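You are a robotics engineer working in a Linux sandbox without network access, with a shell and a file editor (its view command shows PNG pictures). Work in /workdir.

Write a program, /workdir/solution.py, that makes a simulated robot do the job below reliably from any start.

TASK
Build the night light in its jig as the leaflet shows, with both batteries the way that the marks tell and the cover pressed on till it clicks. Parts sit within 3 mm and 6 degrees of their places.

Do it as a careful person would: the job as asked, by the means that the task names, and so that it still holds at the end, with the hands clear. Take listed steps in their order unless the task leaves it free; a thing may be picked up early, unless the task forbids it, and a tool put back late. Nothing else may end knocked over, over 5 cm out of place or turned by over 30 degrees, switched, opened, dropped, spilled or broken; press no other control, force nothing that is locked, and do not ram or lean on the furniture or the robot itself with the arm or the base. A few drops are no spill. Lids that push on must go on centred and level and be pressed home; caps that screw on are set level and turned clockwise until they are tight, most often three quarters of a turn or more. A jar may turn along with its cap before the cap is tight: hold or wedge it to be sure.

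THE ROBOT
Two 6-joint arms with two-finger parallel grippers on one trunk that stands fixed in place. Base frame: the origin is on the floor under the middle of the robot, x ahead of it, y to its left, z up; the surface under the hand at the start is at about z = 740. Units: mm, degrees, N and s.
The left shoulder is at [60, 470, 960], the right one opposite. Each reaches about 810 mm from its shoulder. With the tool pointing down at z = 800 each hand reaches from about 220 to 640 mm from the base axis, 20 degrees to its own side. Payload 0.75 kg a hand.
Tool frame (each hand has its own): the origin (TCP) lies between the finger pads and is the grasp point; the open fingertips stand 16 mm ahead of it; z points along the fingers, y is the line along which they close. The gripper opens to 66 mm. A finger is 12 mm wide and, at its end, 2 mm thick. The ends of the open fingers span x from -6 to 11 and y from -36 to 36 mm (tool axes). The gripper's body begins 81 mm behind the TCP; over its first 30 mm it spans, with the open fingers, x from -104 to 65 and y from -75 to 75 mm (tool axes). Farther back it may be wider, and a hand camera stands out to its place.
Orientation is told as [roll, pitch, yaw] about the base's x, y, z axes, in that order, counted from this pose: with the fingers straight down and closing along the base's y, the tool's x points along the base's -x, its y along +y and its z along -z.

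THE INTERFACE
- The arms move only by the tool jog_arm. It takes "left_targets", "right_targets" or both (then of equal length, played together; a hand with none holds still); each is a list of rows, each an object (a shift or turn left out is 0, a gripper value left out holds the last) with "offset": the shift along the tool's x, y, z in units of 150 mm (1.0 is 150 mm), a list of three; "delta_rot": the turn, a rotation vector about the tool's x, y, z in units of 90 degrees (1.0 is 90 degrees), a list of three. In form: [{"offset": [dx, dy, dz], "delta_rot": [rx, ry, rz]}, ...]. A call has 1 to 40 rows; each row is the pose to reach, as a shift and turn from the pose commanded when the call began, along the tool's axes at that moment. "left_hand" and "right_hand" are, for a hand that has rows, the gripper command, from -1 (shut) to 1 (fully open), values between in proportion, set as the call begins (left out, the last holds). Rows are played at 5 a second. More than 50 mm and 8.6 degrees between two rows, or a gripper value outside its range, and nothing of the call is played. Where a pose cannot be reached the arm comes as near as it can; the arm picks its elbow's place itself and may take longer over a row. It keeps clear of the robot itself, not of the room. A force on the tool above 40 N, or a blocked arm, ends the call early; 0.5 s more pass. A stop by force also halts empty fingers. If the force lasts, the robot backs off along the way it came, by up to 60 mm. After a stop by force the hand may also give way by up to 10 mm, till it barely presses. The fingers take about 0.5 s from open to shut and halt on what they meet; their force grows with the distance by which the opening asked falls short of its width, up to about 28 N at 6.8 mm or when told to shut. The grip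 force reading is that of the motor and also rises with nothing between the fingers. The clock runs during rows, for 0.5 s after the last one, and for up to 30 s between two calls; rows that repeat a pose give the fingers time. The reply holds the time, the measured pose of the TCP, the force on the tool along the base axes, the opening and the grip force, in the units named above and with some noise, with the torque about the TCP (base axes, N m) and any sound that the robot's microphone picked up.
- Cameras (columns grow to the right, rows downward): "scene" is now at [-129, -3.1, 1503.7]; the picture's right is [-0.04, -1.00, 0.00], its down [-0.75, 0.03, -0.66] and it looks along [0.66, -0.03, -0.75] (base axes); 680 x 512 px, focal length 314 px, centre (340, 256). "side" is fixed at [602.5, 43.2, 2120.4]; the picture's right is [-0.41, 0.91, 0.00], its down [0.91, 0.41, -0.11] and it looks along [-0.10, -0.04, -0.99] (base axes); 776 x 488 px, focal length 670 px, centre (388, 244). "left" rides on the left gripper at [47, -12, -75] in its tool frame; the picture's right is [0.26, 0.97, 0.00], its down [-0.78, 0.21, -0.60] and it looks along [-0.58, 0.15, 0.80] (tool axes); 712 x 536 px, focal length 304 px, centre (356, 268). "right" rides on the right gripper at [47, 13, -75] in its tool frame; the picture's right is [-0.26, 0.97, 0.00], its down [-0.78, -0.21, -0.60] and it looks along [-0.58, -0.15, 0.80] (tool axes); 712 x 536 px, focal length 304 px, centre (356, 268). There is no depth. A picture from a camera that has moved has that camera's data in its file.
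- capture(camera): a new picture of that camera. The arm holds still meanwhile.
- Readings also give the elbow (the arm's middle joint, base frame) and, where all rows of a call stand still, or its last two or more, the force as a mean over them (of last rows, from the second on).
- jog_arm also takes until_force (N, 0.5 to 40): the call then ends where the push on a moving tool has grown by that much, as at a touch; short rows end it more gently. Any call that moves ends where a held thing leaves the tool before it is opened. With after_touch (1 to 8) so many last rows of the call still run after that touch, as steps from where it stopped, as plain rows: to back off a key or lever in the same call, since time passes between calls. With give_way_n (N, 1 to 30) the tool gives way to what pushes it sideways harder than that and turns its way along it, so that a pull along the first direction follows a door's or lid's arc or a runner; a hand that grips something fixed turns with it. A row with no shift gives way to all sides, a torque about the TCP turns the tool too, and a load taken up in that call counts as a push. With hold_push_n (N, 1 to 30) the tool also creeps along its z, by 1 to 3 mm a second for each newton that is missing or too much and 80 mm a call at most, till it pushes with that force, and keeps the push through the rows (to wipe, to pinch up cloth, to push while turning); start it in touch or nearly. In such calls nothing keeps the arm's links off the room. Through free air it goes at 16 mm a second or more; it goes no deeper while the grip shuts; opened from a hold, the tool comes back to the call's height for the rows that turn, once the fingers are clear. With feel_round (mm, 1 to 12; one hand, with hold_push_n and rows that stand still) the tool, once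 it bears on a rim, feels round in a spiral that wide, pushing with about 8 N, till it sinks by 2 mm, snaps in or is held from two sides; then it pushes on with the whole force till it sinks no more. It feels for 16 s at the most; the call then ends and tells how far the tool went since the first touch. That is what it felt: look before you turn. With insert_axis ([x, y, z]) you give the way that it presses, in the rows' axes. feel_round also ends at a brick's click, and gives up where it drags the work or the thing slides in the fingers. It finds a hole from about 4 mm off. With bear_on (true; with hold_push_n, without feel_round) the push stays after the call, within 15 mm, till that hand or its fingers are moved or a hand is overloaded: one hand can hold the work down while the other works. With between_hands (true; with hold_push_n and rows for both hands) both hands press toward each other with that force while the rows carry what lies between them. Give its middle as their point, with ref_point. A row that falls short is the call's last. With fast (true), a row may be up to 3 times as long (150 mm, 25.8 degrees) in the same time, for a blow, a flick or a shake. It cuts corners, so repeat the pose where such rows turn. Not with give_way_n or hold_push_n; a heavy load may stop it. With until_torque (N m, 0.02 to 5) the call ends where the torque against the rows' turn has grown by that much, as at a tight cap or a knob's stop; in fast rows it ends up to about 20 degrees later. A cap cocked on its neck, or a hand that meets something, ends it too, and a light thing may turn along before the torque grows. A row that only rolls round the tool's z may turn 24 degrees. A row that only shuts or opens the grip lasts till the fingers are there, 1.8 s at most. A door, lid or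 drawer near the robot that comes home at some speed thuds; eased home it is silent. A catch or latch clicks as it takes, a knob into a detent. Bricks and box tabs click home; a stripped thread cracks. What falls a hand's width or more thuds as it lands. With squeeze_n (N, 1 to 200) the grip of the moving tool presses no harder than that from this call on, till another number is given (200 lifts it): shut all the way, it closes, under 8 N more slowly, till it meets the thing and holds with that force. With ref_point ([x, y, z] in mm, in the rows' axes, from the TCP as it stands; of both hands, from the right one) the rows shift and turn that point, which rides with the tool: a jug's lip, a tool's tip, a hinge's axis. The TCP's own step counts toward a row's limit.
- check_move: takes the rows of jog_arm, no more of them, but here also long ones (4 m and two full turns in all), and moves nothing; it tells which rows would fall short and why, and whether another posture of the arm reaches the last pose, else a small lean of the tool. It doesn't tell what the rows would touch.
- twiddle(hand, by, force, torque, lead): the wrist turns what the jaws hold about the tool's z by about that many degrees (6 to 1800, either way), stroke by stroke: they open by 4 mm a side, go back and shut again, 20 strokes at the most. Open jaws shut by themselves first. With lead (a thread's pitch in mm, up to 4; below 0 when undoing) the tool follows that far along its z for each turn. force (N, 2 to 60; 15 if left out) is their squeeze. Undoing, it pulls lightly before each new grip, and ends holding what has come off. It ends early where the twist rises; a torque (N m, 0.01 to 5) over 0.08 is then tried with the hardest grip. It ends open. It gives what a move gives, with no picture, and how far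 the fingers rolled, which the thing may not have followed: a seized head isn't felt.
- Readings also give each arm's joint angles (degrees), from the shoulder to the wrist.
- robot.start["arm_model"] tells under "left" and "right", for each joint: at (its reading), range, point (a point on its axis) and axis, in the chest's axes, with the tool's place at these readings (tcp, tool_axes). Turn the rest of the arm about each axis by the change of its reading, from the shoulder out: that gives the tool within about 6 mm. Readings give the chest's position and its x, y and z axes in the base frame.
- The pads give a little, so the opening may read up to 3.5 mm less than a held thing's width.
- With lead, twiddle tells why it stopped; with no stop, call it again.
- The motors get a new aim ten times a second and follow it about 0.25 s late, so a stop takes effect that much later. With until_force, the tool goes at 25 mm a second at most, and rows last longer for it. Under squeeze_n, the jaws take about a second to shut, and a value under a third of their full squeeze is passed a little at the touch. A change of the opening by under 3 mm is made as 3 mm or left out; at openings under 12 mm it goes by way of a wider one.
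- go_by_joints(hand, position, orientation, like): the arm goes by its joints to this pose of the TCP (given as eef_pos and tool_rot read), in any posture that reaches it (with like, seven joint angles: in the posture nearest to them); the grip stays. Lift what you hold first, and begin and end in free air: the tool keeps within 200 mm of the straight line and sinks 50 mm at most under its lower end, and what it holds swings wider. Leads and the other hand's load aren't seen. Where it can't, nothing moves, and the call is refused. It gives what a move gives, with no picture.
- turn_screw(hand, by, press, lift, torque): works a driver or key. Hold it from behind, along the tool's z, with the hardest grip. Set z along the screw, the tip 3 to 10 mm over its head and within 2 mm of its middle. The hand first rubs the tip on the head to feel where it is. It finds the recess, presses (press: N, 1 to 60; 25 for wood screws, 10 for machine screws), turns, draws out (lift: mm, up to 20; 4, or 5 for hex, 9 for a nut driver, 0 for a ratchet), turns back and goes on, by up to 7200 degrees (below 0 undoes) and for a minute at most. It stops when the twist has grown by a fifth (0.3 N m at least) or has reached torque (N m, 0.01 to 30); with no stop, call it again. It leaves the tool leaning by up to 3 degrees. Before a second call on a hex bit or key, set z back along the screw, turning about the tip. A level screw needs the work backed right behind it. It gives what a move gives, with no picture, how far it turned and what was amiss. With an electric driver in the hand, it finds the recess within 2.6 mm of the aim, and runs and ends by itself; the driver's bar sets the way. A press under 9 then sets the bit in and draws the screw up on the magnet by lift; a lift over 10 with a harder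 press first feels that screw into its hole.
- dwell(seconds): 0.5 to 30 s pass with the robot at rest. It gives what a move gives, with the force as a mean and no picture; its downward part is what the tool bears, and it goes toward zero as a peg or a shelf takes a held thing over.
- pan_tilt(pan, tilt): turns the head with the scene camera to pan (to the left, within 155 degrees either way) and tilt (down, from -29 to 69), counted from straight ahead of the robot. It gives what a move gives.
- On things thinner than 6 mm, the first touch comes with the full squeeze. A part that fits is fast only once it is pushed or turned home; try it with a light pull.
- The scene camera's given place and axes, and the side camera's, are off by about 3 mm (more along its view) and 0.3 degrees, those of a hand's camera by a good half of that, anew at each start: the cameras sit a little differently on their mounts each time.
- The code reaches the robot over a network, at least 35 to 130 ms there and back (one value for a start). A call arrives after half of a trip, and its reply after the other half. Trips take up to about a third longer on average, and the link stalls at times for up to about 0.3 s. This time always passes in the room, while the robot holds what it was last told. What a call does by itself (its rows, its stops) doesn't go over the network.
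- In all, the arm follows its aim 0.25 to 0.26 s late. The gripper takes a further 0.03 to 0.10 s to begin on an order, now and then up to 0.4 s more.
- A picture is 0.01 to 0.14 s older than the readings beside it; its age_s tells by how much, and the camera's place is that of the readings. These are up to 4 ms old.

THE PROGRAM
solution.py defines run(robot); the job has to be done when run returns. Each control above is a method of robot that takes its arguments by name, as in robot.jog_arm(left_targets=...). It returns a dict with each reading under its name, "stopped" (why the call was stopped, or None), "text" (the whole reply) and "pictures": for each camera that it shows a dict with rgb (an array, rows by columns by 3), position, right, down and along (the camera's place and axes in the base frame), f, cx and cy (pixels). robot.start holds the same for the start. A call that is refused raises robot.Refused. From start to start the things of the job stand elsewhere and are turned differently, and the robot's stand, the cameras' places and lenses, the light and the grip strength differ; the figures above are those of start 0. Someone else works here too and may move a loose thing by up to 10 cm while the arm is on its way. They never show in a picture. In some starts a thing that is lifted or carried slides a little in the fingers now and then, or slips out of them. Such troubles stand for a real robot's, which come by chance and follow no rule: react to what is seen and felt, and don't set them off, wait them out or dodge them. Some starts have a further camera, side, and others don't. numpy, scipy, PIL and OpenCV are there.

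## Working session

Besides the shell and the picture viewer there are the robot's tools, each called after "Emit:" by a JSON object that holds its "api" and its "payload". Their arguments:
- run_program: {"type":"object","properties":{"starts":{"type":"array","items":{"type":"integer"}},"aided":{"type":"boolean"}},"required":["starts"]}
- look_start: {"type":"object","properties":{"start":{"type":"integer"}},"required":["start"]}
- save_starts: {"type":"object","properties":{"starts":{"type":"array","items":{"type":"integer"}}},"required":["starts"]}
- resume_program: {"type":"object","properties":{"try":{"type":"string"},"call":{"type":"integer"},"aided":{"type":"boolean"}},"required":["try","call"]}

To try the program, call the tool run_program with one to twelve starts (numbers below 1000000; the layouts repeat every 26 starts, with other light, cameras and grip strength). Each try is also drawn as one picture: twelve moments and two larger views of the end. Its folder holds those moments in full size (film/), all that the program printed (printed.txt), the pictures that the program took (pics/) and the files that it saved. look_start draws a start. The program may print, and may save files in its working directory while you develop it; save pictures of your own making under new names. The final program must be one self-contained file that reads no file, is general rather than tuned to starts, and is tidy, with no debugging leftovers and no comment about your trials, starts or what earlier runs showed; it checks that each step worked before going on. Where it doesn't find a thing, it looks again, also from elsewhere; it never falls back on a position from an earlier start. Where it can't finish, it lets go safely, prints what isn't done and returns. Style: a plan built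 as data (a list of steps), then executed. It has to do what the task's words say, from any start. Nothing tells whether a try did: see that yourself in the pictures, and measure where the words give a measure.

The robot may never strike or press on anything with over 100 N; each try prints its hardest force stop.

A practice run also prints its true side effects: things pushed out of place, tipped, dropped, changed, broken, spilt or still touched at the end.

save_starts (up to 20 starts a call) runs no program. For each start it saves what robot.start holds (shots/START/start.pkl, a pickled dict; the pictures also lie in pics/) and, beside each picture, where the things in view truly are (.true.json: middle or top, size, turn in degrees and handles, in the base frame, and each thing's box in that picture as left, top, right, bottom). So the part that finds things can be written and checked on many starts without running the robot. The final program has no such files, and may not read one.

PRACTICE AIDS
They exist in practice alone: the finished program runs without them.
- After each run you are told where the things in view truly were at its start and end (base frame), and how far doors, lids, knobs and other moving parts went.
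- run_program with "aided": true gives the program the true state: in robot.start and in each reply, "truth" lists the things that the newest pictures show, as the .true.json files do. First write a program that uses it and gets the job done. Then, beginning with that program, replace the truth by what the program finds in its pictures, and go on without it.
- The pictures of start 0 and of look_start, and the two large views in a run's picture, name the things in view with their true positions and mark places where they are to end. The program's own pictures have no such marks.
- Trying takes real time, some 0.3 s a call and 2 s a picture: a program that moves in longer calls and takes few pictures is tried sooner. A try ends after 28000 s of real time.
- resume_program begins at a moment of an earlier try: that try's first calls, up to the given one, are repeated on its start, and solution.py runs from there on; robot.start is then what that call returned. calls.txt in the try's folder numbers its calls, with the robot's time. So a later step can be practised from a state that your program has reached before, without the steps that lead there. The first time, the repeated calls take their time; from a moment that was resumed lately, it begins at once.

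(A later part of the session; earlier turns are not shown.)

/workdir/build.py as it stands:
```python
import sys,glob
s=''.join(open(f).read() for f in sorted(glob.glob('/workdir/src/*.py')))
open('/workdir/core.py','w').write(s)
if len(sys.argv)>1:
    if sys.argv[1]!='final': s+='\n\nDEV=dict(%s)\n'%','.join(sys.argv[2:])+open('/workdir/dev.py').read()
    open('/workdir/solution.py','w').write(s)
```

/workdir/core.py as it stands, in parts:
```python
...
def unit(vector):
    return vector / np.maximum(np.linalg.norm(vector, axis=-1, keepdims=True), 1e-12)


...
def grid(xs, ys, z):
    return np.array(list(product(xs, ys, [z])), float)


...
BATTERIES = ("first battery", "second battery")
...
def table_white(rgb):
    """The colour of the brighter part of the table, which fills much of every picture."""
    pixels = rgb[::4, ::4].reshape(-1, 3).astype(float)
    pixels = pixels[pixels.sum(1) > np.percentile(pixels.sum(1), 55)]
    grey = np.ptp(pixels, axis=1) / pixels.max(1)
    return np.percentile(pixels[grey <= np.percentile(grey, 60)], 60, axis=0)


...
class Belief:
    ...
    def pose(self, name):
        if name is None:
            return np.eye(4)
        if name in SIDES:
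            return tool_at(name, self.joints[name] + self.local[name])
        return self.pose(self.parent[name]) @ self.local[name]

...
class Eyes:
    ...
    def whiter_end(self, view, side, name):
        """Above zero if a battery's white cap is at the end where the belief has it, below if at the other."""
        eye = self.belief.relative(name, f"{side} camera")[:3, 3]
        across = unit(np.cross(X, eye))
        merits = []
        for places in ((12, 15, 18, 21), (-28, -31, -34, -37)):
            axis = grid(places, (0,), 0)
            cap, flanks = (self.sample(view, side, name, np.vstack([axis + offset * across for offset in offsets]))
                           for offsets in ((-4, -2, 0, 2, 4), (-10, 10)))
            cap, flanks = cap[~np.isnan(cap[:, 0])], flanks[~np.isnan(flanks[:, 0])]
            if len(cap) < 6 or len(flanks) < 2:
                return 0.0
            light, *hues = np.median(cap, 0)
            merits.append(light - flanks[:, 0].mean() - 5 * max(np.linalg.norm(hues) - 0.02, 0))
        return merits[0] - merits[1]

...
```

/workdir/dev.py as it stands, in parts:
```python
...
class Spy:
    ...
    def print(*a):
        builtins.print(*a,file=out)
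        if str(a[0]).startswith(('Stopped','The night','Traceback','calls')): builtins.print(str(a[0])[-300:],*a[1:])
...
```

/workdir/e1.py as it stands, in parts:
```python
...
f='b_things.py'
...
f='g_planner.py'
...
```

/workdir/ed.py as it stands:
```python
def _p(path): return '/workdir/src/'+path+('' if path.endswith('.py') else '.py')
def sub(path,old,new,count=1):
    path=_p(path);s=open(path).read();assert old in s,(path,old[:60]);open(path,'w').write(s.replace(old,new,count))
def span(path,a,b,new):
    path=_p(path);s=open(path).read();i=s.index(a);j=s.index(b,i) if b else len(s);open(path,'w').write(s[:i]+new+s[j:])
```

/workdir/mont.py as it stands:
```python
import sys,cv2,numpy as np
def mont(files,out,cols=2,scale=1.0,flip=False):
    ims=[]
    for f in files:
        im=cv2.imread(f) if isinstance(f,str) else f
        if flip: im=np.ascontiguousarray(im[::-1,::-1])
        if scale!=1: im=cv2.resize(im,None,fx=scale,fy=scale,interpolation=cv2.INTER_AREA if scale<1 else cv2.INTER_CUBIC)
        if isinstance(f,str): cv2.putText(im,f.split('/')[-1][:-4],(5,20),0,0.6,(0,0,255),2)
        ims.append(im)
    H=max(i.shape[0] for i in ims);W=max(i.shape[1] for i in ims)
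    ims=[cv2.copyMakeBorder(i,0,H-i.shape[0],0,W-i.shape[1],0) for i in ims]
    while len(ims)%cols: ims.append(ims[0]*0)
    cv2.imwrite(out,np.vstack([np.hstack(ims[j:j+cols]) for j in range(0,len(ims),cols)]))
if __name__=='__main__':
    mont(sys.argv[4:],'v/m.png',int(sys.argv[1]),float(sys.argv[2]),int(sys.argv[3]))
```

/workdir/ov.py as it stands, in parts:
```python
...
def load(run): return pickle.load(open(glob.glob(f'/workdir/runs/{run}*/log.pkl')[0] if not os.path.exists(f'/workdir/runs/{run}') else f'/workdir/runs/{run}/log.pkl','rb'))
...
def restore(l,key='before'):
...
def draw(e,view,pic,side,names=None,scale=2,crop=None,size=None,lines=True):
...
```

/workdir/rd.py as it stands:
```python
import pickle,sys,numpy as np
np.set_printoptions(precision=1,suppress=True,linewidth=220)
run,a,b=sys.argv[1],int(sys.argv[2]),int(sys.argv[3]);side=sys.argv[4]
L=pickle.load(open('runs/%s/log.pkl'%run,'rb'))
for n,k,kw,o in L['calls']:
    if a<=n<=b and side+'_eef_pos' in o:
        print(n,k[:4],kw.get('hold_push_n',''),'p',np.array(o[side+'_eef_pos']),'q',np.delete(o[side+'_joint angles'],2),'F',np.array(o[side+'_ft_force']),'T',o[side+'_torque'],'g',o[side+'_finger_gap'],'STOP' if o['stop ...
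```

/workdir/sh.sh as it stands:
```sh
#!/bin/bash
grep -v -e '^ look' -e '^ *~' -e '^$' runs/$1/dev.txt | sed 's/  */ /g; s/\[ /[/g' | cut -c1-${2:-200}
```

```bash
cd /workdir && ./sm.sh 023; ./sh.sh 023_start64 170 | head -70; df -h /workdir | tail -1
```

```text
023_start47 [firs] srch(9 cover False) L3. push+ [seco] L5r-6. push- push+ [ligh] srch(37 cover False) srch(38 cover False) srch(40 cover True) L0>rest L1. [cove] L1. push+ [mead] R1... [moun] R1. [sun] R2. [withdraw] | The night light is built. | calls 329 pictures 119 real 1173 cpu 107 MB 251
023_start48 [firs] L3. push- push- push- [seco] L1>rest R1. push+ [ligh] L1. [cove] R1. push+ [mead] R1. [moun] R1. [sun] R1. [withdraw] | The night light is built. | calls 326 pictures 116 real 1052 cpu 43 MB 233
023_start51 [firs] L2>rest R1. push+ [seco] R1 [ligh] L1>rest R1.. [cove] L2>rest {#182 the cover is not where it was} srch(59 cover True) L16r4. push- push+ [mead] R0. [moun] R0. [sun] R0. [withdraw] | The night light is built. | calls 341 pictures 118 real 1123 cpu 60 MB 267
023_start56 [firs] L3. push+ [seco] L0>rest L19er-6>rest R1. push+ [ligh] L1. [cove] R1. push+ [mead] R1.. [moun] R1. [sun] R1. [withdraw] | The night light is built. | calls 318 pictures 114 real 1019 cpu 49 MB 241
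023_start62 [firs] L2r6. push+ [seco] L5 {#65 the second battery is not where it was} srch(23 second battery True) R5r12 {#74 the second battery is not where it was} R3. {#106 the second battery can't be seen in the hand} {#111 the second battery can't be seen in the hand} ASIDE {#114 the right arm can't get there from where it stands} R3 {#129 the second battery is not where it was} R5. {#160 the second battery can't be seen in the hand} {#165 the second battery can't be seen in the hand} ASIDE {#168 the right arm can't get there from where it stands} R3 {#183 the second battery is not where it was} R7 {#190 the second battery is not where it was} R7r6. {#223 the second battery can't be seen in the hand} {#228 the second battery can't be seen in the hand} ASIDE R7 {#245 the second battery is not where it was} [withdraw] | Stopped because the second battery is not where it was. Not done: fit  | calls 247 pictures 81 real 791 cpu 43 MB 189
023_start64 [firs] R6r-6. push+ [seco] srch(21 second battery False) srch(23 second battery True) R0. push- R0. push- R0. push- push- push- R0. push- push- push- R0. push- push- push- R0. push- R0. push- [withdraw] | Stopped because it would not stay in place. Not done: fit the second b | calls 408 pictures 141 real 1185 cpu 55 MB 244
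023_start65 [firs] L18er25>rest L1. push+ [seco] L3r6. push+ [ligh] L3r3. [cove] L0. push+ [mead] R2.. [moun] R2 <!#241 jog_arm stops so far: 1, the hardest at 40 N stopped in row 8 (right hand): the force on the tool passed> {#241 the right arm was stopped: stopped in row 8 (right hand): the force on the to}. [sun] R2. [withdraw] | The night light is built. | calls 299 pictures 108 real 1014 cpu 43 MB 229
023_start66 [firs] {#26 neither hand can take the first battery to its seat} {#28 neither hand can take the first battery to its seat} {#30 neither hand can take the first battery to its seat} {#32 neither hand can take the first battery to its seat} L14r6. push- push+ [seco] R8r-12. push+ [ligh] L1>rest <!#140 jog_arm stops so far: 1, the hardest at 40 N stopped in row 8 (left hand): the force on the tool passed > {#140 the left arm was stopped: stopped in row 8 (left hand): the force on the tool} R9.. [cove] srch(63 cover False) L0>rest R6r4. push+ [mead] R2. [moun] R3.. [sun] R21r6 <!#339 jog_arm stops so far: 2, the hardest at 40 N stopped in row 10 (right hand): the force on the tool passe> {#339 the right arm was stopped: stopped in row 10 (right hand): the force on the t}. [withdraw] | The night light is built. | calls 363 pictures 126 real 1333 cpu 140 MB 271
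023_start68 [firs] L9er-6>rest L5r-18. push+ [seco] L2. push- push+ [ligh] L0.. [cove] L2r4. push+ [mead] R2. [moun] R2.. [sun] R2. [withdraw] | The night light is built. | calls 316 pictures 114 real 1020 cpu 41 MB 230
023_start75 [firs] L3>rest L3r6. push+ [seco] L0>rest R3. push+ [ligh] L1. [cove] L3r4. push+ [mead] R1... [moun] R1. [sun] R2. [withdraw] | The night light is built. | calls 329 pictures 116 real 1074 cpu 43 MB 232
023_start76 [firs] L12er12>rest L2. push+ [seco] L5r6. push- push+ [ligh] L2r3 <!#149 jog_arm stops so far: 1, the hardest at 40 N stopped in row 7 (left hand): the force on the tool passed > {#149 the left arm was stopped: stopped in row 7 (left hand): the force on the tool} <!#151 jog_arm stops so far: 2, the hardest at 40 N stopped in row 4 (left hand): the force on the tool passed > {#151 the left arm was stopped: stopped in row 4 (left hand): the force on the tool} <!#153 jog_arm stops so far: 3, the hardest at 40 N stopped in row 4 (left hand): the force on the tool passed > {#153 the left arm was stopped: stopped in row 4 (left hand): the force on the tool} ASIDE <!#155 jog_arm stops so far: 4, the hardest at 40 N stopped in row 3 (left hand): the force on the tool passed > {#155 the left arm was stopped: stopped in row 3 (left hand): the force on the tool} <!#157 jog_arm stops so far: 5, the hardest at 40 N stopped in row 6 (left hand): the force on the tool passed > {#157 the left arm was stopped: stopped in row 6 (left hand): the force on the tool} <!#159 jog_arm stops so far: 6, the hardest at 42 N stopped in row 3 (left hand): the force on the tool passed > {#159 the left arm was stopped: stopped in row 3 (left hand): the force on the tool} <!#161 jog_arm stops so far: 7, the hardest at 42 N stopped in row 6 (left hand): the force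 on the tool passed > {#161 the left arm was stopped: stopped in row 6 (left hand): the force on the tool} <!#163 jog_arm stops so far: 8, the hardest at 44 N stopped in row 3 (left hand): the force on the tool passed > {#163 the left arm was stopped: stopped in row 3 (left hand): the force on the tool} <!#165 jog_arm stops so far: 9, the hardest at 44 N stopped in row 6 (left hand): the force on the tool passed > {#165 the left arm was stopped: stopped in row 6 (left hand): the force on the tool} <!#167 jog_arm stops so far: 10, the hardest at 46 N stopped in row 3 (left hand): the force on the tool passed> {#167 the left arm was stopped: stopped in row 3 (left hand): the force on the tool} <!#169 jog_arm stops so far: 11, the hardest at 46 N stopped in row 6 (left hand): the force on the tool passed> {#169 the left arm was stopped: stopped in row 6 (left hand): the force on the tool} <!#171 jog_arm stops so far: 12, the hardest at 46 N stopped in row 3 (left hand): the force on the tool passed> {#171 the left arm was stopped: stopped in row 3 (left hand): the force on the tool} <!#173 jog_arm stops so far: 13, the hardest at 46 N stopped in row 6 (left hand): the force on the tool passed> {#173 the left arm was stopped: stopped in row 6 (left hand): the force on the tool} <!#175 jog_arm stops so far: 14, the hardest at 48 N stopped in row 3 (left hand): the force on the tool passed> {#175 the left arm was stopped: stopped in row 3 (left hand): the force on the tool} <!#177 jog_arm stops so far: 15, the hardest at 48 N stopped in row 6 (left hand): the force on the tool passed> {#177 the left arm was stopped: stopped in row 6 (left hand): the force on the tool} <!#179 jog_arm stops so far: 16, the hardest at 56 N stopped in row 3 (left hand): the force on the tool passed>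 {#179 the left arm was stopped: stopped in row 3 (left hand): the force on the tool} <!#181 jog_arm stops so far: 17, the hardest at 56 N stopped in row 6 (left hand): the force on the tool passed> {#181 the left arm was stopped: stopped in row 6 (left hand): the force on the tool} <!#183 jog_arm stops so far: 18, the hardest at 58 N stopped in row 3 (left hand): the force on the tool passed> {#183 the left arm was stopped: stopped in row 3 (left hand): the force on the tool} <!#185 jog_arm stops so far: 19, the hardest at 58 N stopped in row 6 (left hand): the force on the tool passed> {#185 the left arm was stopped: stopped in row 6 (left hand): the force on the tool} <!#187 jog_arm stops so far: 20, the hardest at 58 N stopped in row 3 (left hand): the force on the tool passed> {#187 the left arm was stopped: stopped in row 3 (left hand): the force on the tool} <!#189 jog_arm stops so far: 21, the hardest at 58 N stopped in row 6 (left hand): the force on the tool passed> {#189 the left arm was stopped: stopped in row 6 (left hand): the force on the tool} <!#191 jog_arm stops so far: 22, the hardest at 58 N stopped in row 3 (left hand): the force on the tool passed> {#191 the left arm was stopped: stopped in row 3 (left hand): the force on the tool} L1>rest R2. [cove] L2. push+ [mead] R1.. [moun] R1. [sun] R1. [withdraw] | The night light is built. | calls 409 pictures 122 real 1242 cpu 57 MB 254
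023_start79 [firs] R1. push+ [seco] R0. push+ [ligh] L1>rest R1 <!#129 jog_arm stopped in row 7 (right hand): the held thing left the tool; the commanded pose is now the measu> {#129 the right arm was stopped: stopped in row 7 (right hand): the held thing left} R2. [cove] R29r18. push+ [mead] R0.. [moun] R0. [sun] R0. [withdraw] | The night light is built. | calls 312 pictures 112 real 1004 cpu 47 MB 247
== 0 make_way #0
== 1 take_stock #4
 survey 0 (#6) jig 540 -100 -90; tray 551 160 -90; rack 556 -352 -90; leafle 750 -84 -92; cover 656 142 71; light 553 160 -90; first 478 -159 57; second 516 -423 -13
== 2 study_jig left #6
== 3 study_jig right #15
== 4 seat first battery #24
 - locate #24
 ?9 tray True 0.00 of 15 s0.0 / 1.00 of 21 s0.0 moved [0.4 -0. -0. 0. 0. 0. ] 
 plan first battery right w14/25 cost 6.2 along -4 z -2 lean -6 cam up roll -6 (1 s)
 - pick #26
 ?10 rack True 0.00 of 45 s0.0 / 0.97 of 51 s0.0 moved [-0.1 0. -0. -0. 0. 0. ] 
 gap 12.6 F 29.6 off plan [0.1 -0. 0.7 -0. -0.2 -0. ]
 - insert #37
 peck [-0.6 2.5 2.1 0.5 0.4 -0.1]
 misfit 20 over 2.9 beside 1.7 [-0.3 2.1 2.2 0.4 0.7 0. ] vs truth [0.9 5.2 -0.4] 0.4
 !#55 jog_arm 11 heard: snap
 pushed (6, 11) True moved [-1.2 0.3 -5.6]
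 - release #56
== 5 seat second battery #58
 - locate #58
 search 21 second battery False 
 survey 22 (#65) second 545 -70 -101
 search 23 second battery True [540.1 -68.2 769.4]
 plan second battery right w14/25 cost 0.8 along -2 z -2 lean -30 cam up roll 0 (0 s)
 - pick #68
 gap 12.6 F 30.1 off plan [-0.3 -0. -1.7 -0. -0.2 0. ]
 - insert #80
 ?29 jig False 0.34 of 325 s0.9 / 0.40 of 321 s1.7 moved [0. 0. 0. 0. 0. 0.] vs truth [2. 61.2 -27.4] 0.2
 ?31 jig False 0.36 of 325 s0.7 / 0.40 of 323 s2.2 moved [0. 0. 0. 0. 0. 0.] vs truth [1.1 64.2 -20.3] 1.2
 ?33 jig False 0.35 of 328 s1.2 / 0.38 of 323 s2.1 moved [0. 0. 0. 0. 0. 0.] vs truth [1.1 63.3 -17.3] 1.2
 peck [-3. 3.2 5.1 0.6 0.8 0. ]
 ?35 jig False 0.49 of 334 s0.8 / 0.51 of 338 s0.9 moved [0. 0. 0. 0. 0. 0.] vs truth [-1. 59.3 -6.3] 1.2
 misfit 35 over 5.2 beside 4.3 [-2.7 3.3 5.1 0.6 0.3 -0.2] vs truth [1.4 4. -1.2] 1.0
 pushed (6, 11) False moved [2.7 2.7 -0.1]
 - release #99
 - locate #101
 ?37 jig True 0.58 of 345 s0.6 / 0.60 of 346 s0.5 moved [0.2 0.2 -0.2 0.1 -0.1 0. ] vs truth [-4. 57.3 -6.3] 1.2
 misfit 37 over 6.4 beside 7.8 [-5.4 5.3 6. 1.6 1. -0.9] vs truth [1.4 4.7 -0.3] 0.3
 ?38 jig True 0.62 of 370 s0.7 / 0.62 of 369 s0.3 moved [0.3 0.1 -0.4 -0. -0.1 0. ] vs truth [-4. 57.3 -6.3] 1.2
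 misfit 38 over 6.6 beside 7.9 [-5.5 5.3 6.2 1.6 1. -0.9] vs truth [1.4 4.8 -0.1] 0.3
 misfit 38 over 6.6 beside 7.9 [-5.5 5.3 6.2 1.6 1. -0.9] vs truth [1.4 4.8 -0.1] 0.3
 plan second battery right w14/25 cost 0.4 along -1 z -4 lean -12 cam up roll 0 (0 s)
 - pick #106
 ?39 jig False 0.46 of 319 s0.5 / 0.47 of 320 s0.5 moved [0. 0. 0. 0. 0. 0.] vs truth [-4. 57.3 -6.3] 1.2
 ?40 jig False 0.43 of 324 s0.6 / 0.43 of 327 s0.6 moved [0. 0. 0. 0. 0. 0.] vs truth [-3.9 57.3 -6.3] 1.2
 ?41 jig False 0.46 of 317 s0.4 / 0.47 of 320 s0.7 moved [0. 0. 0. 0. 0. 0.] vs truth [-3.9 57.3 -6.3] 1.2
 gap 12.6 F 30.1 off plan [0.2 0. -1. 0. -0.2 0. ]
 - insert #118
 ?42 second battery True 0.69 of 12 s0.4 / 0.69 of 12 s0.3 moved [0.3 -0.2 -0.2 -0. -1.1 0.2] vs truth [2. 4.5 -0.8] 0.4
 ?43 jig False 0.35 of 300 s0.6 / 0.48 of 294 s2.8 moved [0. 0. 0. 0. 0. 0.] vs truth [2.1 62.3 -30.3] 0.2
 ?43 rack False 0.15 of 24 s0.1 / 0.17 of 25 s0.0 moved [0. 0. 0. 0. 0. 0.] 
 ?45 jig True 0.59 of 291 s0.7 / 0.63 of 294 s1.9 moved [0.1 0.2 -0.2 0. -0. 0. ] vs truth [6.1 64.3 -18.3] 0.2
 ?45 rack False 0.30 of 29 s0.1 / 0.56 of 30 s1.1 moved [0. 0. 0. 0. 0. 0.] 
 ?47 jig False 0.32 of 297 s0.5 / 0.36 of 293 s1.9 moved [0. 0. 0. 0. 0. 0.] vs truth [0.1 62.3 -18.3] 0.2
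 ?47 rack False 0.24 of 25 s0.4 / 0.54 of 26 s0.9 moved [0. 0. 0. 0. 0. 0.] 
 peck [-1.5 2.6 6.2 0.4 0.5 -0.1]
 ?49 jig False 0.54 of 297 s1.0 / 0.55 of 293 s1.1 moved [0. 0. 0. 0. 0. 0.] vs truth [-0.9 61.3 -6.3] 0.2
 misfit 49 over 6.3 beside 3.0 [-1.4 2.5 6. 0.4 0.6 -0.1] vs truth [0.7 4.8 -0.3] 0.0
 pushed (6, 11) False moved [2.5 2.3 -0.1]
 - release #136
 - locate #138
 ?51 jig False 0.50 of 311 s0.4 / 0.52 of 308 s0.6 moved [0. 0. 0. 0. 0. 0.] vs truth [-3.9 59.3 -6.3] 1.2
 misfit 51 over 6.5 beside 6.5 [-3.4 5.3 6. 1.3 1. -0.5] vs truth [1.5 4.8 -0.3] 0.7
 ?52 jig True 0.62 of 358 s0.6 / 0.62 of 359 s0.3 moved [0.3 -0.1 -0.2 -0. -0. -0. ] vs truth [-3.9 59.4 -6.4] 1.2
 misfit 52 over 6.5 beside 6.5 [-3.5 5.2 6.1 1.4 1.1 -0.5] vs truth [1.5 4.9 -0.2] 0.8
 misfit 52 over 6.5 beside 6.5 [-3.5 5.2 6.1 1.4 1.1 -0.5] vs truth [1.5 4.9 -0.2] 0.8
 plan second battery right w14/25 cost 0.4 along -1 z -4 lean -12 cam up roll 0 (0 s)
 - pick #143
 ?53 jig False 0.50 of 317 s0.4 / 0.51 of 318 s0.6 moved [0. 0. 0. 0. 0. 0.] vs truth [-3.8 59.4 -6.4] 1.2
 ?54 jig False 0.44 of 315 s0.8 / 0.48 of 319 s0.7 moved [0. 0. 0. 0. 0. 0.] vs truth [-3.8 59.4 -6.3] 1.2
/dev/vda        252G  7.2G   74G   9% /
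```

```bash
cd /workdir && ./sh.sh 023_start66 170 | head -24; grep -n -B14 -A6 '!#140' runs/023_start66/dev.txt | sed 's/  */ /g' | cut -c1-170; python rd.py 023_start66 132 143 left | cut -c1-200
```

```text
== 0 make_way #0
== 1 take_stock #4
 survey 0 (#6) jig 589 -51 -90; tray 601 209 -90; rack 604 -300 -90; leafle 801 -207 -74; cover 455 209 75; light 602 210 -90; first 667 213 -10; second 447 -70 -77
== 2 study_jig left #6
== 3 study_jig right #15
 ?8 jig True 1.00 of 425 s3.8 / 0.99 of 424 s2.8 moved [-1.4 11.1 12.9 2.4 -0.6 -1.7] vs truth [-0.3 9.2 0.3] 0.7
== 4 seat first battery #24
 - locate #24
 TROUBLE #26 neither hand can take the first battery to its seat
 - locate #26
 TROUBLE #28 neither hand can take the first battery to its seat
 - locate #28
 TROUBLE #30 neither hand can take the first battery to its seat
 - locate #30
 TROUBLE #32 neither hand can take the first battery to its seat
 - locate #32
 plan first battery left w14/25 cost 14.1 along -2 z -0 lean 30 cam up roll 6 (1 s)
 - pick #34
 ?14 jig True 0.66 of 15 s0.8 / 0.00 of 6 s0.0 moved [-0.3 -1.2 0.2 -0.1 -0. -0.1] vs truth [-0.9 9.5 0.9] 0.6
 gap 12.4 F 33.0 off plan [-0.3 -0. 0.7 -0. -0. -0. ]
 - insert #46
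 peck [1.4 1.3 -0.1 0.4 -0.4 0. ]
 misfit 24 over 1.4 beside 1.4 [0.5 1.5 0.5 0.4 -0.9 -0. ] vs truth [-0.4 12.6 0.1] 1.7
 pushed (6, 11) False moved [0.8 -0.7 -2.2]
182- ~trim [ 5.5 -0.7 -20.1 0.1 0.1 0.1]
183- look 43 (#129) left
184- ~43 light bar True 0.86 of 685 s0.7 moved [-0. 0.1 0. 0.1 0. -0. ] vs truth [-4.3 -0.7 0.5] 1.1
185- ~trim [ 2.6 2.3 -15.9 -0.6 -0.4 -0.3]
186- look 44 (#131) left
187- ~44 light bar True 0.86 of 708 s1.0 moved [ 0. -0.1 0.1 0.1 0.1 -0. ] vs truth [-4.4 -0.7 0.6] 1.1
188- ~trim [ 1.7 -2. -5.5 0.5 0.1 -0.1]
189- gap 34.8 F 33.2 off plan [ 0.3 0. -0.3 0.2 0. -0. ]
190- - lay_down #135
191- ~travel #136 right [ 418. -468. 1036.] q [ 0. 0. 95. 0. 85. 0.]
192- ~travel #137 left [400. -56. 790.] q [ 54. 59. 49. 13. 59. 138.]
193- look 45 (#138) left
194- ?45 light bar True 1.00 of 565 s6.3 / 1.00 of 565 s3.1 moved [-12.9 -0. -2.8 -0.2 -4.7 0. ] vs truth [0.8 7.2 0.8] 0.8
195- ~trim [-0.6 0.2 16.6 0.1 -0.1 -0.1]
196: !#140 jog_arm stops so far: 1, the hardest at 40 N stopped in row 8 (left hand): the force on the tool passed its limit at 40 N (the readings are from after the stop
197- TROUBLE #140 the left arm was stopped: stopped in row 8 (left hand): the force on the tool passed its limit at 40 N (the readings are from after the stop); the comma
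198- misfit 45 over 31.0 beside 7.9 [ 6.2 4.8 28.7 1.2 -1.7 0. ] vs truth [1.7 6.9 1.2] 1.0
199- - lay_down #141
200- ~travel #142 left [399. -67. 784.] q [ 57. 64. 38. 4. 66. 145.]
201- look 46 (#143) left
202- ~46 light bar True 1.00 of 565 s0.1 moved [-0. -0. -0. -0.1 0. -0. ] vs truth [0.9 7.4 2.1] 0.7
132 jog_  p [603.2 201.  782.4] q [ 20.9  57.3  52.6  19.6  60.5 105.9] F [ 2.5 -0.8  2. ] T [-0.02, 0.15, -0.04] g 47.0  
133 jog_  p [600.6 201.2 776.3] q [ 20.9  57.8  52.8  19.7  60.5 105.4] F [-8.4  2.9  3.7] T [0.02, 0.05, -0.08] g 47.0  
134 jog_  p [600.4 201.1 776.2] q [ 20.9  57.8  52.8  19.7  60.5 105.6] F [-12.9   4.5   3. ] T [-0.09, -0.08, -0.07] g 34.8  
135 jog_  p [599.6 201.3 800.3] q [ 20.9  55.5  52.4  19.2  63.2 106.5] F [ 1.1  0.2 -6.1] T [-0.08, -0.12, -0.03] g 34.8  
136 jog_  p [600.6 200.8 802.6] q [ 20.9  55.4  52.3  19.2  63.3 106.6] F [ 2.4 -1.  -4.7] T [-0.03, -0.11, -0.02] g 34.8  
137 jog_  p [395.9 -72.3 795. ] q [ 54.8  58.   49.   13.6  54.7 140.4] F [ 1.3 -0.9  2.5] T [0.12, 0.02, -0.07] g 34.8  
139 jog_  p [394.5 -84.2 779.8] q [ 56.3  68.   30.7   9.1  66.9 145.3] F [-6.9  9.8  4. ] T [0.07, 0.05, -0.02] g 34.8  
140 jog_  p [398.6 -90.  788. ] q [ 56.3  67.9  29.8   9.1  66.1 145.5] F [ 5.7 -7.6 -0.5] T [0.06, 0.1, 0.04] g 34.8 STOP 
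141 go_b  p [398.5 -90.4 792.6] q [ 56.3  67.7  29.3   9.1  66.7 145.4] F [-4.6  6.3  0.4] T [-0.08, -0.03, 0.0] g 34.8  
142 jog_  p [392.7 -83.6 788.7] q [ 57.4  63.6  38.1   5.8  61.9 146.3] F [ 13.3 -17.7  -3.7] T [0.06, 0.1, -0.02] g 34.8  
```

```bash
cd /workdir && grep -n -e '^ look' -e whiter runs/023_start62/dev.txt | sed -n 18,50p | tr '\n' ';' | sed 's/  */ /g'; python ov.py 023_start62 21 22 23 24 lines=0 scale=1 cols=2
```

```text
53: look 14 (#42) left;56: look 15 (#44) right;59: look 16 (#45) left;62: look 17 (#47) right;65: look 18 (#48) left;68: look 19 (#52) right;71: look 20 (#53) left;81: look 21 (#61) left;83: ~whiter 0.27;89: look 22 (#64) left;94: look 23 (#68) left;97: look 24 (#69) left;99: ?whiter 0.00 look 24;104: look 25 (#73) right;106: ?whiter -0.00 look 25;111: look 26 (#77) right;113: ?whiter 0.00 look 26;117: look 27 (#80) right;119: ~whiter 0.53;121: look 28 (#82) right;123: ~whiter 0.94;125: look 29 (#84) right;127: ~whiter 0.92;133: look 30 (#92) left;135: look 31 (#93) right;139: look 32 (#95) left;141: look 33 (#96) right;145: look 34 (#98) left;147: look 35 (#99) right;150: look 36 (#105) left;152: look 37 (#106) right;159: look 38 (#110) left;161: look 39 (#111) right;
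```

```bash
cd /workdir && python ov.py 023_start62 21 24 25 26 27 33 lines=0 scale=2 at=second size=480x360 cols=3
```

```text
(no output)
```

View /workdir/v/m.png

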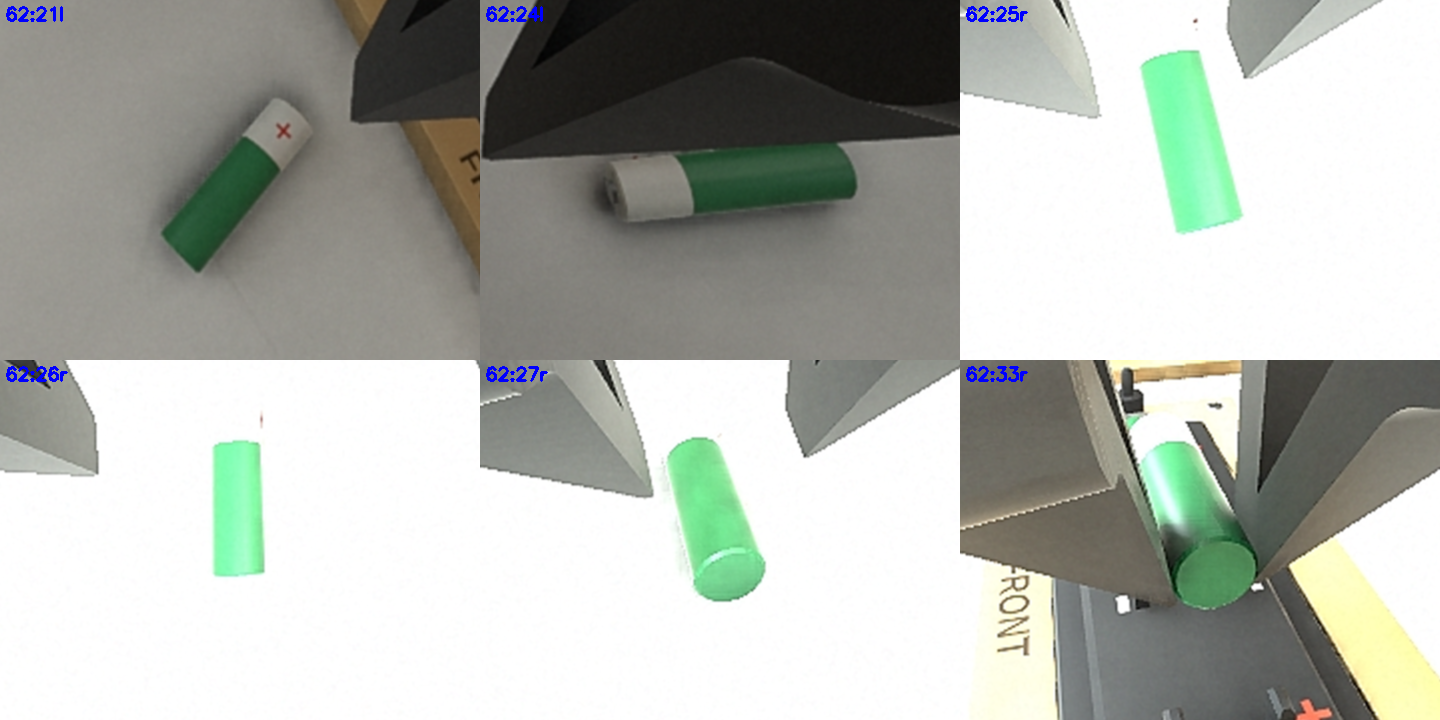

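```bash
cd /workdir && cat > t_white.py <<'E'
from ov import *
D={}
for r in sorted(glob.glob('runs/0[12]*/log.pkl')):
    s=int(r.split('start')[1].split('/')[0])
    if s in D: continue
    L=pickle.load(open(r,'rb'))['looks'];d={}
    for l in L:
        if l['side'] not in d:
            rgb=cv2.imdecode(l['pic']['rgb'],1);d[l['side']]=(table_white(rgb).mean(),(rgb.min(2)>=253).mean())
    if len(d)==3: D[s]=d
for side in('scene','left','right'):
    print(side,' '.join('%d:%.0f%s'%(s,d[side][0],'(%.2f)'%d[side][1] if d[side][1]>0.02 else '') for s,d in sorted(D.items(),key=lambda x:x[1][side][0])))
E
python t_white.py
```

```text
scene 26:163 42:164 48:174 40:177 56:180 50:180 53:182 32:183 38:183 51:183 29:185 75:185 68:186 34:187 60:189 30:191 41:191 36:191 58:191 39:192 47:193 62:193 43:194 64:194 27:195 45:196 46:200 76:200 49:204 79:204 31:209 65:209 28:209 44:213 37:213 52:214 33:214 66:215 35:222
left 62:132 38:132 60:153 39:167 76:168 64:172 68:173 56:174 29:178 35:179 43:181 51:182 27:183 46:183 30:184 40:186 50:186 31:188 42:188 53:189 33:190 48:191 45:192 26:192 49:194 44:195 79:195 47:197 41:198 65:199 34:200 58:201 75:207 66:208 52:208 37:210 28:211 32:211 36:214
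right 37:166 60:177 51:180 46:183 36:184 27:186 34:187 47:189 56:189 40:190 35:194 32:196 38:196 75:198 26:199 29:200 79:200 64:201 44:203 68:203 42:204 30:204 66:204 39:205 33:208 76:209 49:211 45:212 41:213 31:214 53:214 58:216 65:217 28:219 50:221 52:221 48:232 43:242 62:255(0.46)
```

Emit:
{"api": "save_starts", "payload": {"starts": [62,38,43,1000,1001,1002,1003,1004,1005,1006,1007,1008,1009,1010,1011,1012,1013,1014,1015,1016]}}

```text
shots/62: start.pkl, pics/000_scene.true.json, pics/000_right.true.json, pics/000_left.true.json, pics/000_side.true.json
shots/38: start.pkl, pics/000_scene.true.json, pics/000_right.true.json, pics/000_left.true.json, pics/000_side.true.json
shots/43: start.pkl, pics/000_scene.true.json, pics/000_right.true.json, pics/000_left.true.json, pics/000_side.true.json
shots/1000: start.pkl, pics/000_scene.true.json, pics/000_right.true.json, pics/000_left.true.json, pics/000_side.true.json
shots/1001: start.pkl, pics/000_scene.true.json, pics/000_right.true.json, pics/000_left.true.json, pics/000_side.true.json
shots/1002: start.pkl, pics/000_scene.true.json, pics/000_right.true.json, pics/000_left.true.json, pics/000_side.true.json
shots/1003: start.pkl, pics/000_scene.true.json, pics/000_right.true.json, pics/000_left.true.json, pics/000_side.true.json
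shots/1004: start.pkl, pics/000_scene.true.json, pics/000_right.true.json, pics/000_left.true.json, pics/000_side.true.json
shots/1005: start.pkl, pics/000_scene.true.json, pics/000_right.true.json, pics/000_left.true.json, pics/000_side.true.json
shots/1006: start.pkl, pics/000_scene.true.json, pics/000_right.true.json, pics/000_left.true.json, pics/000_side.true.json
shots/1007: start.pkl, pics/000_scene.true.json, pics/000_right.true.json, pics/000_left.true.json, pics/000_side.true.json
shots/1008: start.pkl, pics/000_scene.true.json, pics/000_right.true.json, pics/000_left.true.json, pics/000_side.true.json
shots/1009: start.pkl, pics/000_scene.true.json, pics/000_right.true.json, pics/000_left.true.json, pics/000_side.true.json
shots/1010: start.pkl, pics/000_scene.true.json, pics/000_right.true.json, pics/000_left.true.json, pics/000_side.true.json
shots/1011: start.pkl, pics/000_scene.true.json, pics/000_right.true.json, pics/000_left.true.json, pics/000_side.true.json
shots/1012: start.pkl, pics/000_scene.true.json, pics/000_right.true.json, pics/000_left.true.json, pics/000_side.true.json
shots/1013: start.pkl, pics/000_scene.true.json, pics/000_right.true.json, pics/000_left.true.json, pics/000_side.true.json
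shots/1014: start.pkl, pics/000_scene.true.json, pics/000_right.true.json, pics/000_left.true.json, pics/000_side.true.json
shots/1015: start.pkl, pics/000_scene.true.json, pics/000_right.true.json, pics/000_left.true.json, pics/000_side.true.json
shots/1016: start.pkl, pics/000_scene.true.json, pics/000_right.true.json, pics/000_left.true.json, pics/000_side.true.json
```

Emit:
{"api": "save_starts", "payload": {"starts": [1017,1018,1019,1020,1021,1022,1023,1024,1025,1026,1027,1028,1029,1030,1031,1032,1033,1034,1035,1036]}}

```text
shots/1017: start.pkl, pics/000_scene.true.json, pics/000_right.true.json, pics/000_left.true.json, pics/000_side.true.json
shots/1018: start.pkl, pics/000_scene.true.json, pics/000_right.true.json, pics/000_left.true.json, pics/000_side.true.json
shots/1019: start.pkl, pics/000_scene.true.json, pics/000_right.true.json, pics/000_left.true.json, pics/000_side.true.json
shots/1020: start.pkl, pics/000_scene.true.json, pics/000_right.true.json, pics/000_left.true.json, pics/000_side.true.json
shots/1021: start.pkl, pics/000_scene.true.json, pics/000_right.true.json, pics/000_left.true.json, pics/000_side.true.json
shots/1022: start.pkl, pics/000_scene.true.json, pics/000_right.true.json, pics/000_left.true.json, pics/000_side.true.json
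shots/1023: start.pkl, pics/000_scene.true.json, pics/000_right.true.json, pics/000_left.true.json, pics/000_side.true.json
shots/1024: start.pkl, pics/000_scene.true.json, pics/000_right.true.json, pics/000_left.true.json, pics/000_side.true.json
shots/1025: start.pkl, pics/000_scene.true.json, pics/000_right.true.json, pics/000_left.true.json, pics/000_side.true.json
shots/1026: start.pkl, pics/000_scene.true.json, pics/000_right.true.json, pics/000_left.true.json, pics/000_side.true.json
shots/1027: start.pkl, pics/000_scene.true.json, pics/000_right.true.json, pics/000_left.true.json, pics/000_side.true.json
shots/1028: start.pkl, pics/000_scene.true.json, pics/000_right.true.json, pics/000_left.true.json, pics/000_side.true.json
shots/1029: start.pkl, pics/000_scene.true.json, pics/000_right.true.json, pics/000_left.true.json, pics/000_side.true.json
shots/1030: start.pkl, pics/000_scene.true.json, pics/000_right.true.json, pics/000_left.true.json, pics/000_side.true.json
shots/1031: start.pkl, pics/000_scene.true.json, pics/000_right.true.json, pics/000_left.true.json, pics/000_side.true.json
shots/1032: start.pkl, pics/000_scene.true.json, pics/000_right.true.json, pics/000_left.true.json, pics/000_side.true.json
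shots/1033: start.pkl, pics/000_scene.true.json, pics/000_right.true.json, pics/000_left.true.json, pics/000_side.true.json
shots/1034: start.pkl, pics/000_scene.true.json, pics/000_right.true.json, pics/000_left.true.json, pics/000_side.true.json
shots/1035: start.pkl, pics/000_scene.true.json, pics/000_right.true.json, pics/000_left.true.json, pics/000_side.true.json
shots/1036: start.pkl, pics/000_scene.true.json, pics/000_right.true.json, pics/000_left.true.json, pics/000_side.true.json
```

Emit:
{"api": "save_starts", "payload": {"starts": [1037,1038,1039,1040,1041,1042,1043,1044,1045,1046,1047,1048,1049,1050,1051,1052,1053,1054,1055,1056]}}

```text
shots/1037: start.pkl, pics/000_scene.true.json, pics/000_right.true.json, pics/000_left.true.json, pics/000_side.true.json
shots/1038: start.pkl, pics/000_scene.true.json, pics/000_right.true.json, pics/000_left.true.json, pics/000_side.true.json
shots/1039: start.pkl, pics/000_scene.true.json, pics/000_right.true.json, pics/000_left.true.json, pics/000_side.true.json
shots/1040: start.pkl, pics/000_scene.true.json, pics/000_right.true.json, pics/000_left.true.json, pics/000_side.true.json
shots/1041: start.pkl, pics/000_scene.true.json, pics/000_right.true.json, pics/000_left.true.json, pics/000_side.true.json
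shots/1042: start.pkl, pics/000_scene.true.json, pics/000_right.true.json, pics/000_left.true.json, pics/000_side.true.json
shots/1043: start.pkl, pics/000_scene.true.json, pics/000_right.true.json, pics/000_left.true.json, pics/000_side.true.json
shots/1044: start.pkl, pics/000_scene.true.json, pics/000_right.true.json, pics/000_left.true.json, pics/000_side.true.json
shots/1045: start.pkl, pics/000_scene.true.json, pics/000_right.true.json, pics/000_left.true.json, pics/000_side.true.json
shots/1046: start.pkl, pics/000_scene.true.json, pics/000_right.true.json, pics/000_left.true.json, pics/000_side.true.json
shots/1047: start.pkl, pics/000_scene.true.json, pics/000_right.true.json, pics/000_left.true.json, pics/000_side.true.json
shots/1048: start.pkl, pics/000_scene.true.json, pics/000_right.true.json, pics/000_left.true.json, pics/000_side.true.json
shots/1049: start.pkl, pics/000_scene.true.json, pics/000_right.true.json, pics/000_left.true.json, pics/000_side.true.json
shots/1050: start.pkl, pics/000_scene.true.json, pics/000_right.true.json, pics/000_left.true.json, pics/000_side.true.json
shots/1051: start.pkl, pics/000_scene.true.json, pics/000_right.true.json, pics/000_left.true.json, pics/000_side.true.json
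shots/1052: start.pkl, pics/000_scene.true.json, pics/000_right.true.json, pics/000_left.true.json, pics/000_side.true.json
shots/1053: start.pkl, pics/000_scene.true.json, pics/000_right.true.json, pics/000_left.true.json, pics/000_side.true.json
shots/1054: start.pkl, pics/000_scene.true.json, pics/000_right.true.json, pics/000_left.true.json, pics/000_side.true.json
shots/1055: start.pkl, pics/000_scene.true.json, pics/000_right.true.json, pics/000_left.true.json, pics/000_side.true.json
shots/1056: start.pkl, pics/000_scene.true.json, pics/000_right.true.json, pics/000_left.true.json, pics/000_side.true.json
```

```bash
cd /workdir && cat > t_w2.py <<'E'
from ov import *
R=[]
for d in sorted(glob.glob('shots/*'),key=lambda d:int(d.split('/')[1])):
    st=pickle.load(open(d+'/start.pkl','rb'));s=int(d.split('/')[1])
    R.append((s,{c:(table_white(st['pictures'][c]['rgb']).mean(),(st['pictures'][c]['rgb'].min(2)>=250).mean(),st['pictures'][c]['rgb'].mean()) for c in('scene','left','right')},st))
for c in('scene','left','right'):
    o=sorted(R,key=lambda r:r[1][c][0]);print(c,len(o),' '.join('%d:%.0f(%.2f,m%.0f)'%(r[0],*r[1][c]) for r in o[:5]+o[-9:]))
ims=[]
for s in (62,38,43):
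    st=[r[2] for r in R if r[0]==s][0]
    for c in('scene','left','right'): ims.append(cv2.resize(np.ascontiguousarray(st['pictures'][c]['rgb'][:,:,::-1]),(400,300)))
mont(ims,'v/m.png',3)
E
python t_w2.py
```

```text
scene 86 1014:143(0.00,m86) 1039:158(0.00,m98) 1029:160(0.00,m102) 1043:163(0.00,m104) 12:167(0.00,m104) 1040:210(0.00,m126) 1023:212(0.00,m136) 1010:213(0.00,m130) 1050:213(0.00,m127) 1002:213(0.00,m138) 11:214(0.00,m125) 1022:216(0.00,m132) 0:224(0.00,m144) 2:242(0.00,m158)
left 86 62:146(0.00,m97) 38:148(0.00,m102) 12:157(0.00,m111) 1047:159(0.00,m109) 21:160(0.00,m108) 1056:213(0.00,m142) 1048:214(0.00,m146) 1004:215(0.00,m127) 22:220(0.00,m149) 18:221(0.00,m153) 1020:225(0.00,m154) 1046:225(0.00,m158) 1050:226(0.00,m151) 24:228(0.00,m153)
right 86 22:157(0.00,m99) 13:159(0.00,m98) 1007:169(0.00,m110) 1052:170(0.00,m116) 1054:171(0.00,m109) 1:226(0.00,m148) 1055:227(0.00,m146) 43:228(0.00,m163) 8:229(0.00,m161) 1008:235(0.00,m161) 1035:237(0.00,m152) 5:245(0.03,m169) 1038:251(0.03,m164) 62:255(0.63,m213)
```

View /workdir/v/m.png

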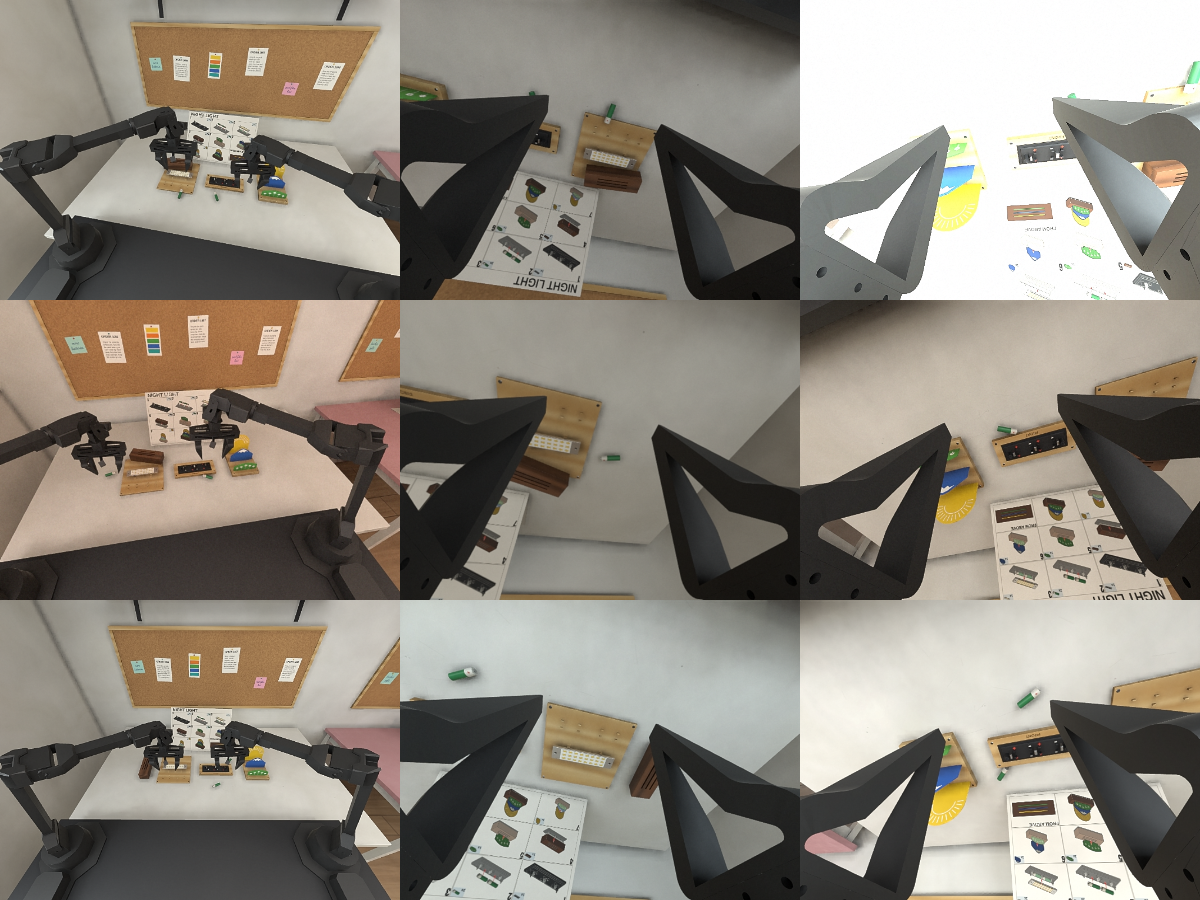

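```bash
cd /workdir && cp -r src old/src_023 && cat > t_ends.py <<'E'
from ov import *
import core
if not os.path.exists('ends.pkl'):
    D=[]
    for r in sorted(glob.glob('runs/02[0-3]*/log.pkl')):
        s=r.split('/')[1]
        for i,l in enumerate(pickle.load(open(r,'rb'))['looks']):
            if l['side']=='scene' or 'after' not in l: continue
            for n in BATTERIES:
                b=l['after']['belief']
                if n in l['tracked'] and n in b['local'] and b['parent'][n] is None and b['local'][n][2,3]<758: D.append((s,i,n,{k:l[k] for k in('side','pic','after')}))
    pickle.dump(D,open('ends.pkl','wb'))
D=pickle.load(open('ends.pkl','rb'))
R=[]
for s,i,n,l in D:
    e,v,p=restore(l,'after');R.append((e.whiter_end(v,l['side'],n),s,i,n))
a=np.array([r[0] for r in R]);print(len(a),'zero',(a==0).sum(),'pct',np.percentile(a[a!=0],[1,5,10,25,50,75,95]))
print(' '.join('%s/%d:%.2f'%(r[1],r[2],r[0]) for r in sorted(R) if r[0]!=0 and r[0]<0.1))
print('62:',' '.join('%d:%.2f'%(r[2],r[0]) for r in R if r[1].endswith('62')))
E
python build.py && python t_ends.py
python - <<'E'
from ed import *
sub('f_eyes','''        across = unit(np.cross(X, eye))
        merits = []
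        for places in ((12, 15, 18, 21), (-28, -31, -34, -37)):
            axis = grid(places, (0,), 0)
''','''        across = unit(np.cross(X, eye))
        merits = []
        for places in ((12, 15, 18, 21), (-28, -31, -34, -37)):
            axis = grid(places, (0,), 0) + 6 * np.cross(across, X)
''')
E
python build.py && python t_ends.py
```

```text
315 zero 5 pct [-0.57 -0.    0.08  0.19  0.3   0.53  1.  ]
022_start37/25:-1.56 023_start62/63:-1.23 023_start62/43:-1.02 022_start43/9:-0.61 022_start60/13:-0.26 023_start65/14:-0.26 022_start41/14:-0.23 023_start56/9:-0.12 022_start33/9:-0.12 023_start62/61:-0.09 022_start37/27:-0.07 023_start68/14:-0.05 023_start62/79:-0.04 023_start62/23:-0.00 023_start62/62:-0.00 023_start62/60:-0.00 023_start62/47:-0.00 023_start62/65:-0.00 023_start62/46:0.00 023_start62/42:0.00 023_start62/66:0.00 023_start62/64:0.00 023_start62/44:0.00 023_start62/26:0.00 023_start62/25:0.00 023_start62/67:0.00 023_start62/22:0.00 023_start62/45:0.04 022_start37/24:0.06 023_start79/24:0.06 022_start37/35:0.07 023_start79/23:0.08 023_start51/29:0.08 023_start51/28:0.08
62: 9:0.71 10:0.69 11:0.57 12:0.58 21:0.27 22:0.00 23:-0.00 24:0.00 25:0.00 26:0.00 27:0.53 28:0.94 29:0.92 42:0.00 43:-1.02 44:0.00 45:0.04 46:0.00 47:-0.00 60:-0.00 61:-0.09 62:-0.00 63:-1.23 64:0.00 65:-0.00 66:0.00 67:0.00 79:-0.04 80:0.69
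315 zero 5 pct [-1.39 -0.    0.04  0.16  0.25  0.42  0.96]
022_start37/25:-1.62 023_start62/43:-1.45 023_start62/61:-1.40 023_start62/29:-1.39 023_start62/28:-1.38 023_start62/63:-1.34 023_start62/27:-1.34 023_start62/80:-1.33 022_start60/13:-0.29 022_start41/14:-0.27 023_start65/14:-0.22 022_start43/9:-0.22 023_start56/9:-0.13 022_start33/9:-0.11 023_start62/79:-0.02 023_start62/64:-0.00 023_start62/62:-0.00 023_start62/22:-0.00 023_start62/42:-0.00 023_start62/66:-0.00 023_start62/44:-0.00 023_start62/60:-0.00 023_start62/46:0.00 023_start62/67:0.00 023_start62/47:0.00 023_start62/26:0.00 023_start62/65:0.00 023_start62/23:0.00 023_start62/25:0.00 022_start37/35:0.03 022_start41/15:0.04 023_start62/45:0.04 022_start37/33:0.04 023_start51/29:0.05 022_start41/17:0.06 022_start37/34:0.06 023_start51/28:0.06 023_start79/12:0.07 023_start79/24:0.07 022_start46/24:0.07 022_start35/29:0.08 022_start46/23:0.08 023_start79/23:0.08 022_start58/23:0.08 022_start35/28:0.09 022_start58/24:0.09 022_start33/23:0.10 023_start56/29:0.10
62: 9:0.66 10:0.64 11:0.55 12:0.53 21:0.24 22:-0.00 23:0.00 24:0.00 25:0.00 26:0.00 27:-1.34 28:-1.38 29:-1.39 42:-0.00 43:-1.45 44:-0.00 45:0.04 46:0.00 47:0.00 60:-0.00 61:-1.40 62:-0.00 63:-1.34 64:-0.00 65:0.00 66:-0.00 67:0.00 79:-0.02 80:-1.33
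```

```bash
cd /workdir && cat > t_e2.py <<'E'
from ov import *
D=pickle.load(open('ends.pkl','rb'));ims=[]
want=[a.split('/') for a in sys.argv[1:]]
for s,i,n,l in D:
    if [s,str(i)] in want:
        e,v,p=restore(l,'after');w=e.whiter_end(v,l['side'],n)
        if w>0.1: continue
        cam=e.belief.pose(l['side']+' camera');im=draw(e,v,p,l['side'],[n],2,e.belief.pose(n)[:3,3],(360,300))
        cv2.putText(im,'%s/%d %s %.2f'%(s[4:],i,n[:3],w),(5,20),0,0.5,(255,0,0),2);ims.append(im)
mont(ims,'v/m.png',4)
E
python t_e2.py 022_start37/25 022_start60/13 022_start41/14 023_start65/14 022_start43/9 023_start56/9 022_start33/9 022_start37/35 022_start41/15 023_start51/29 023_start79/12 022_start46/24
```

```text
(no output)
```

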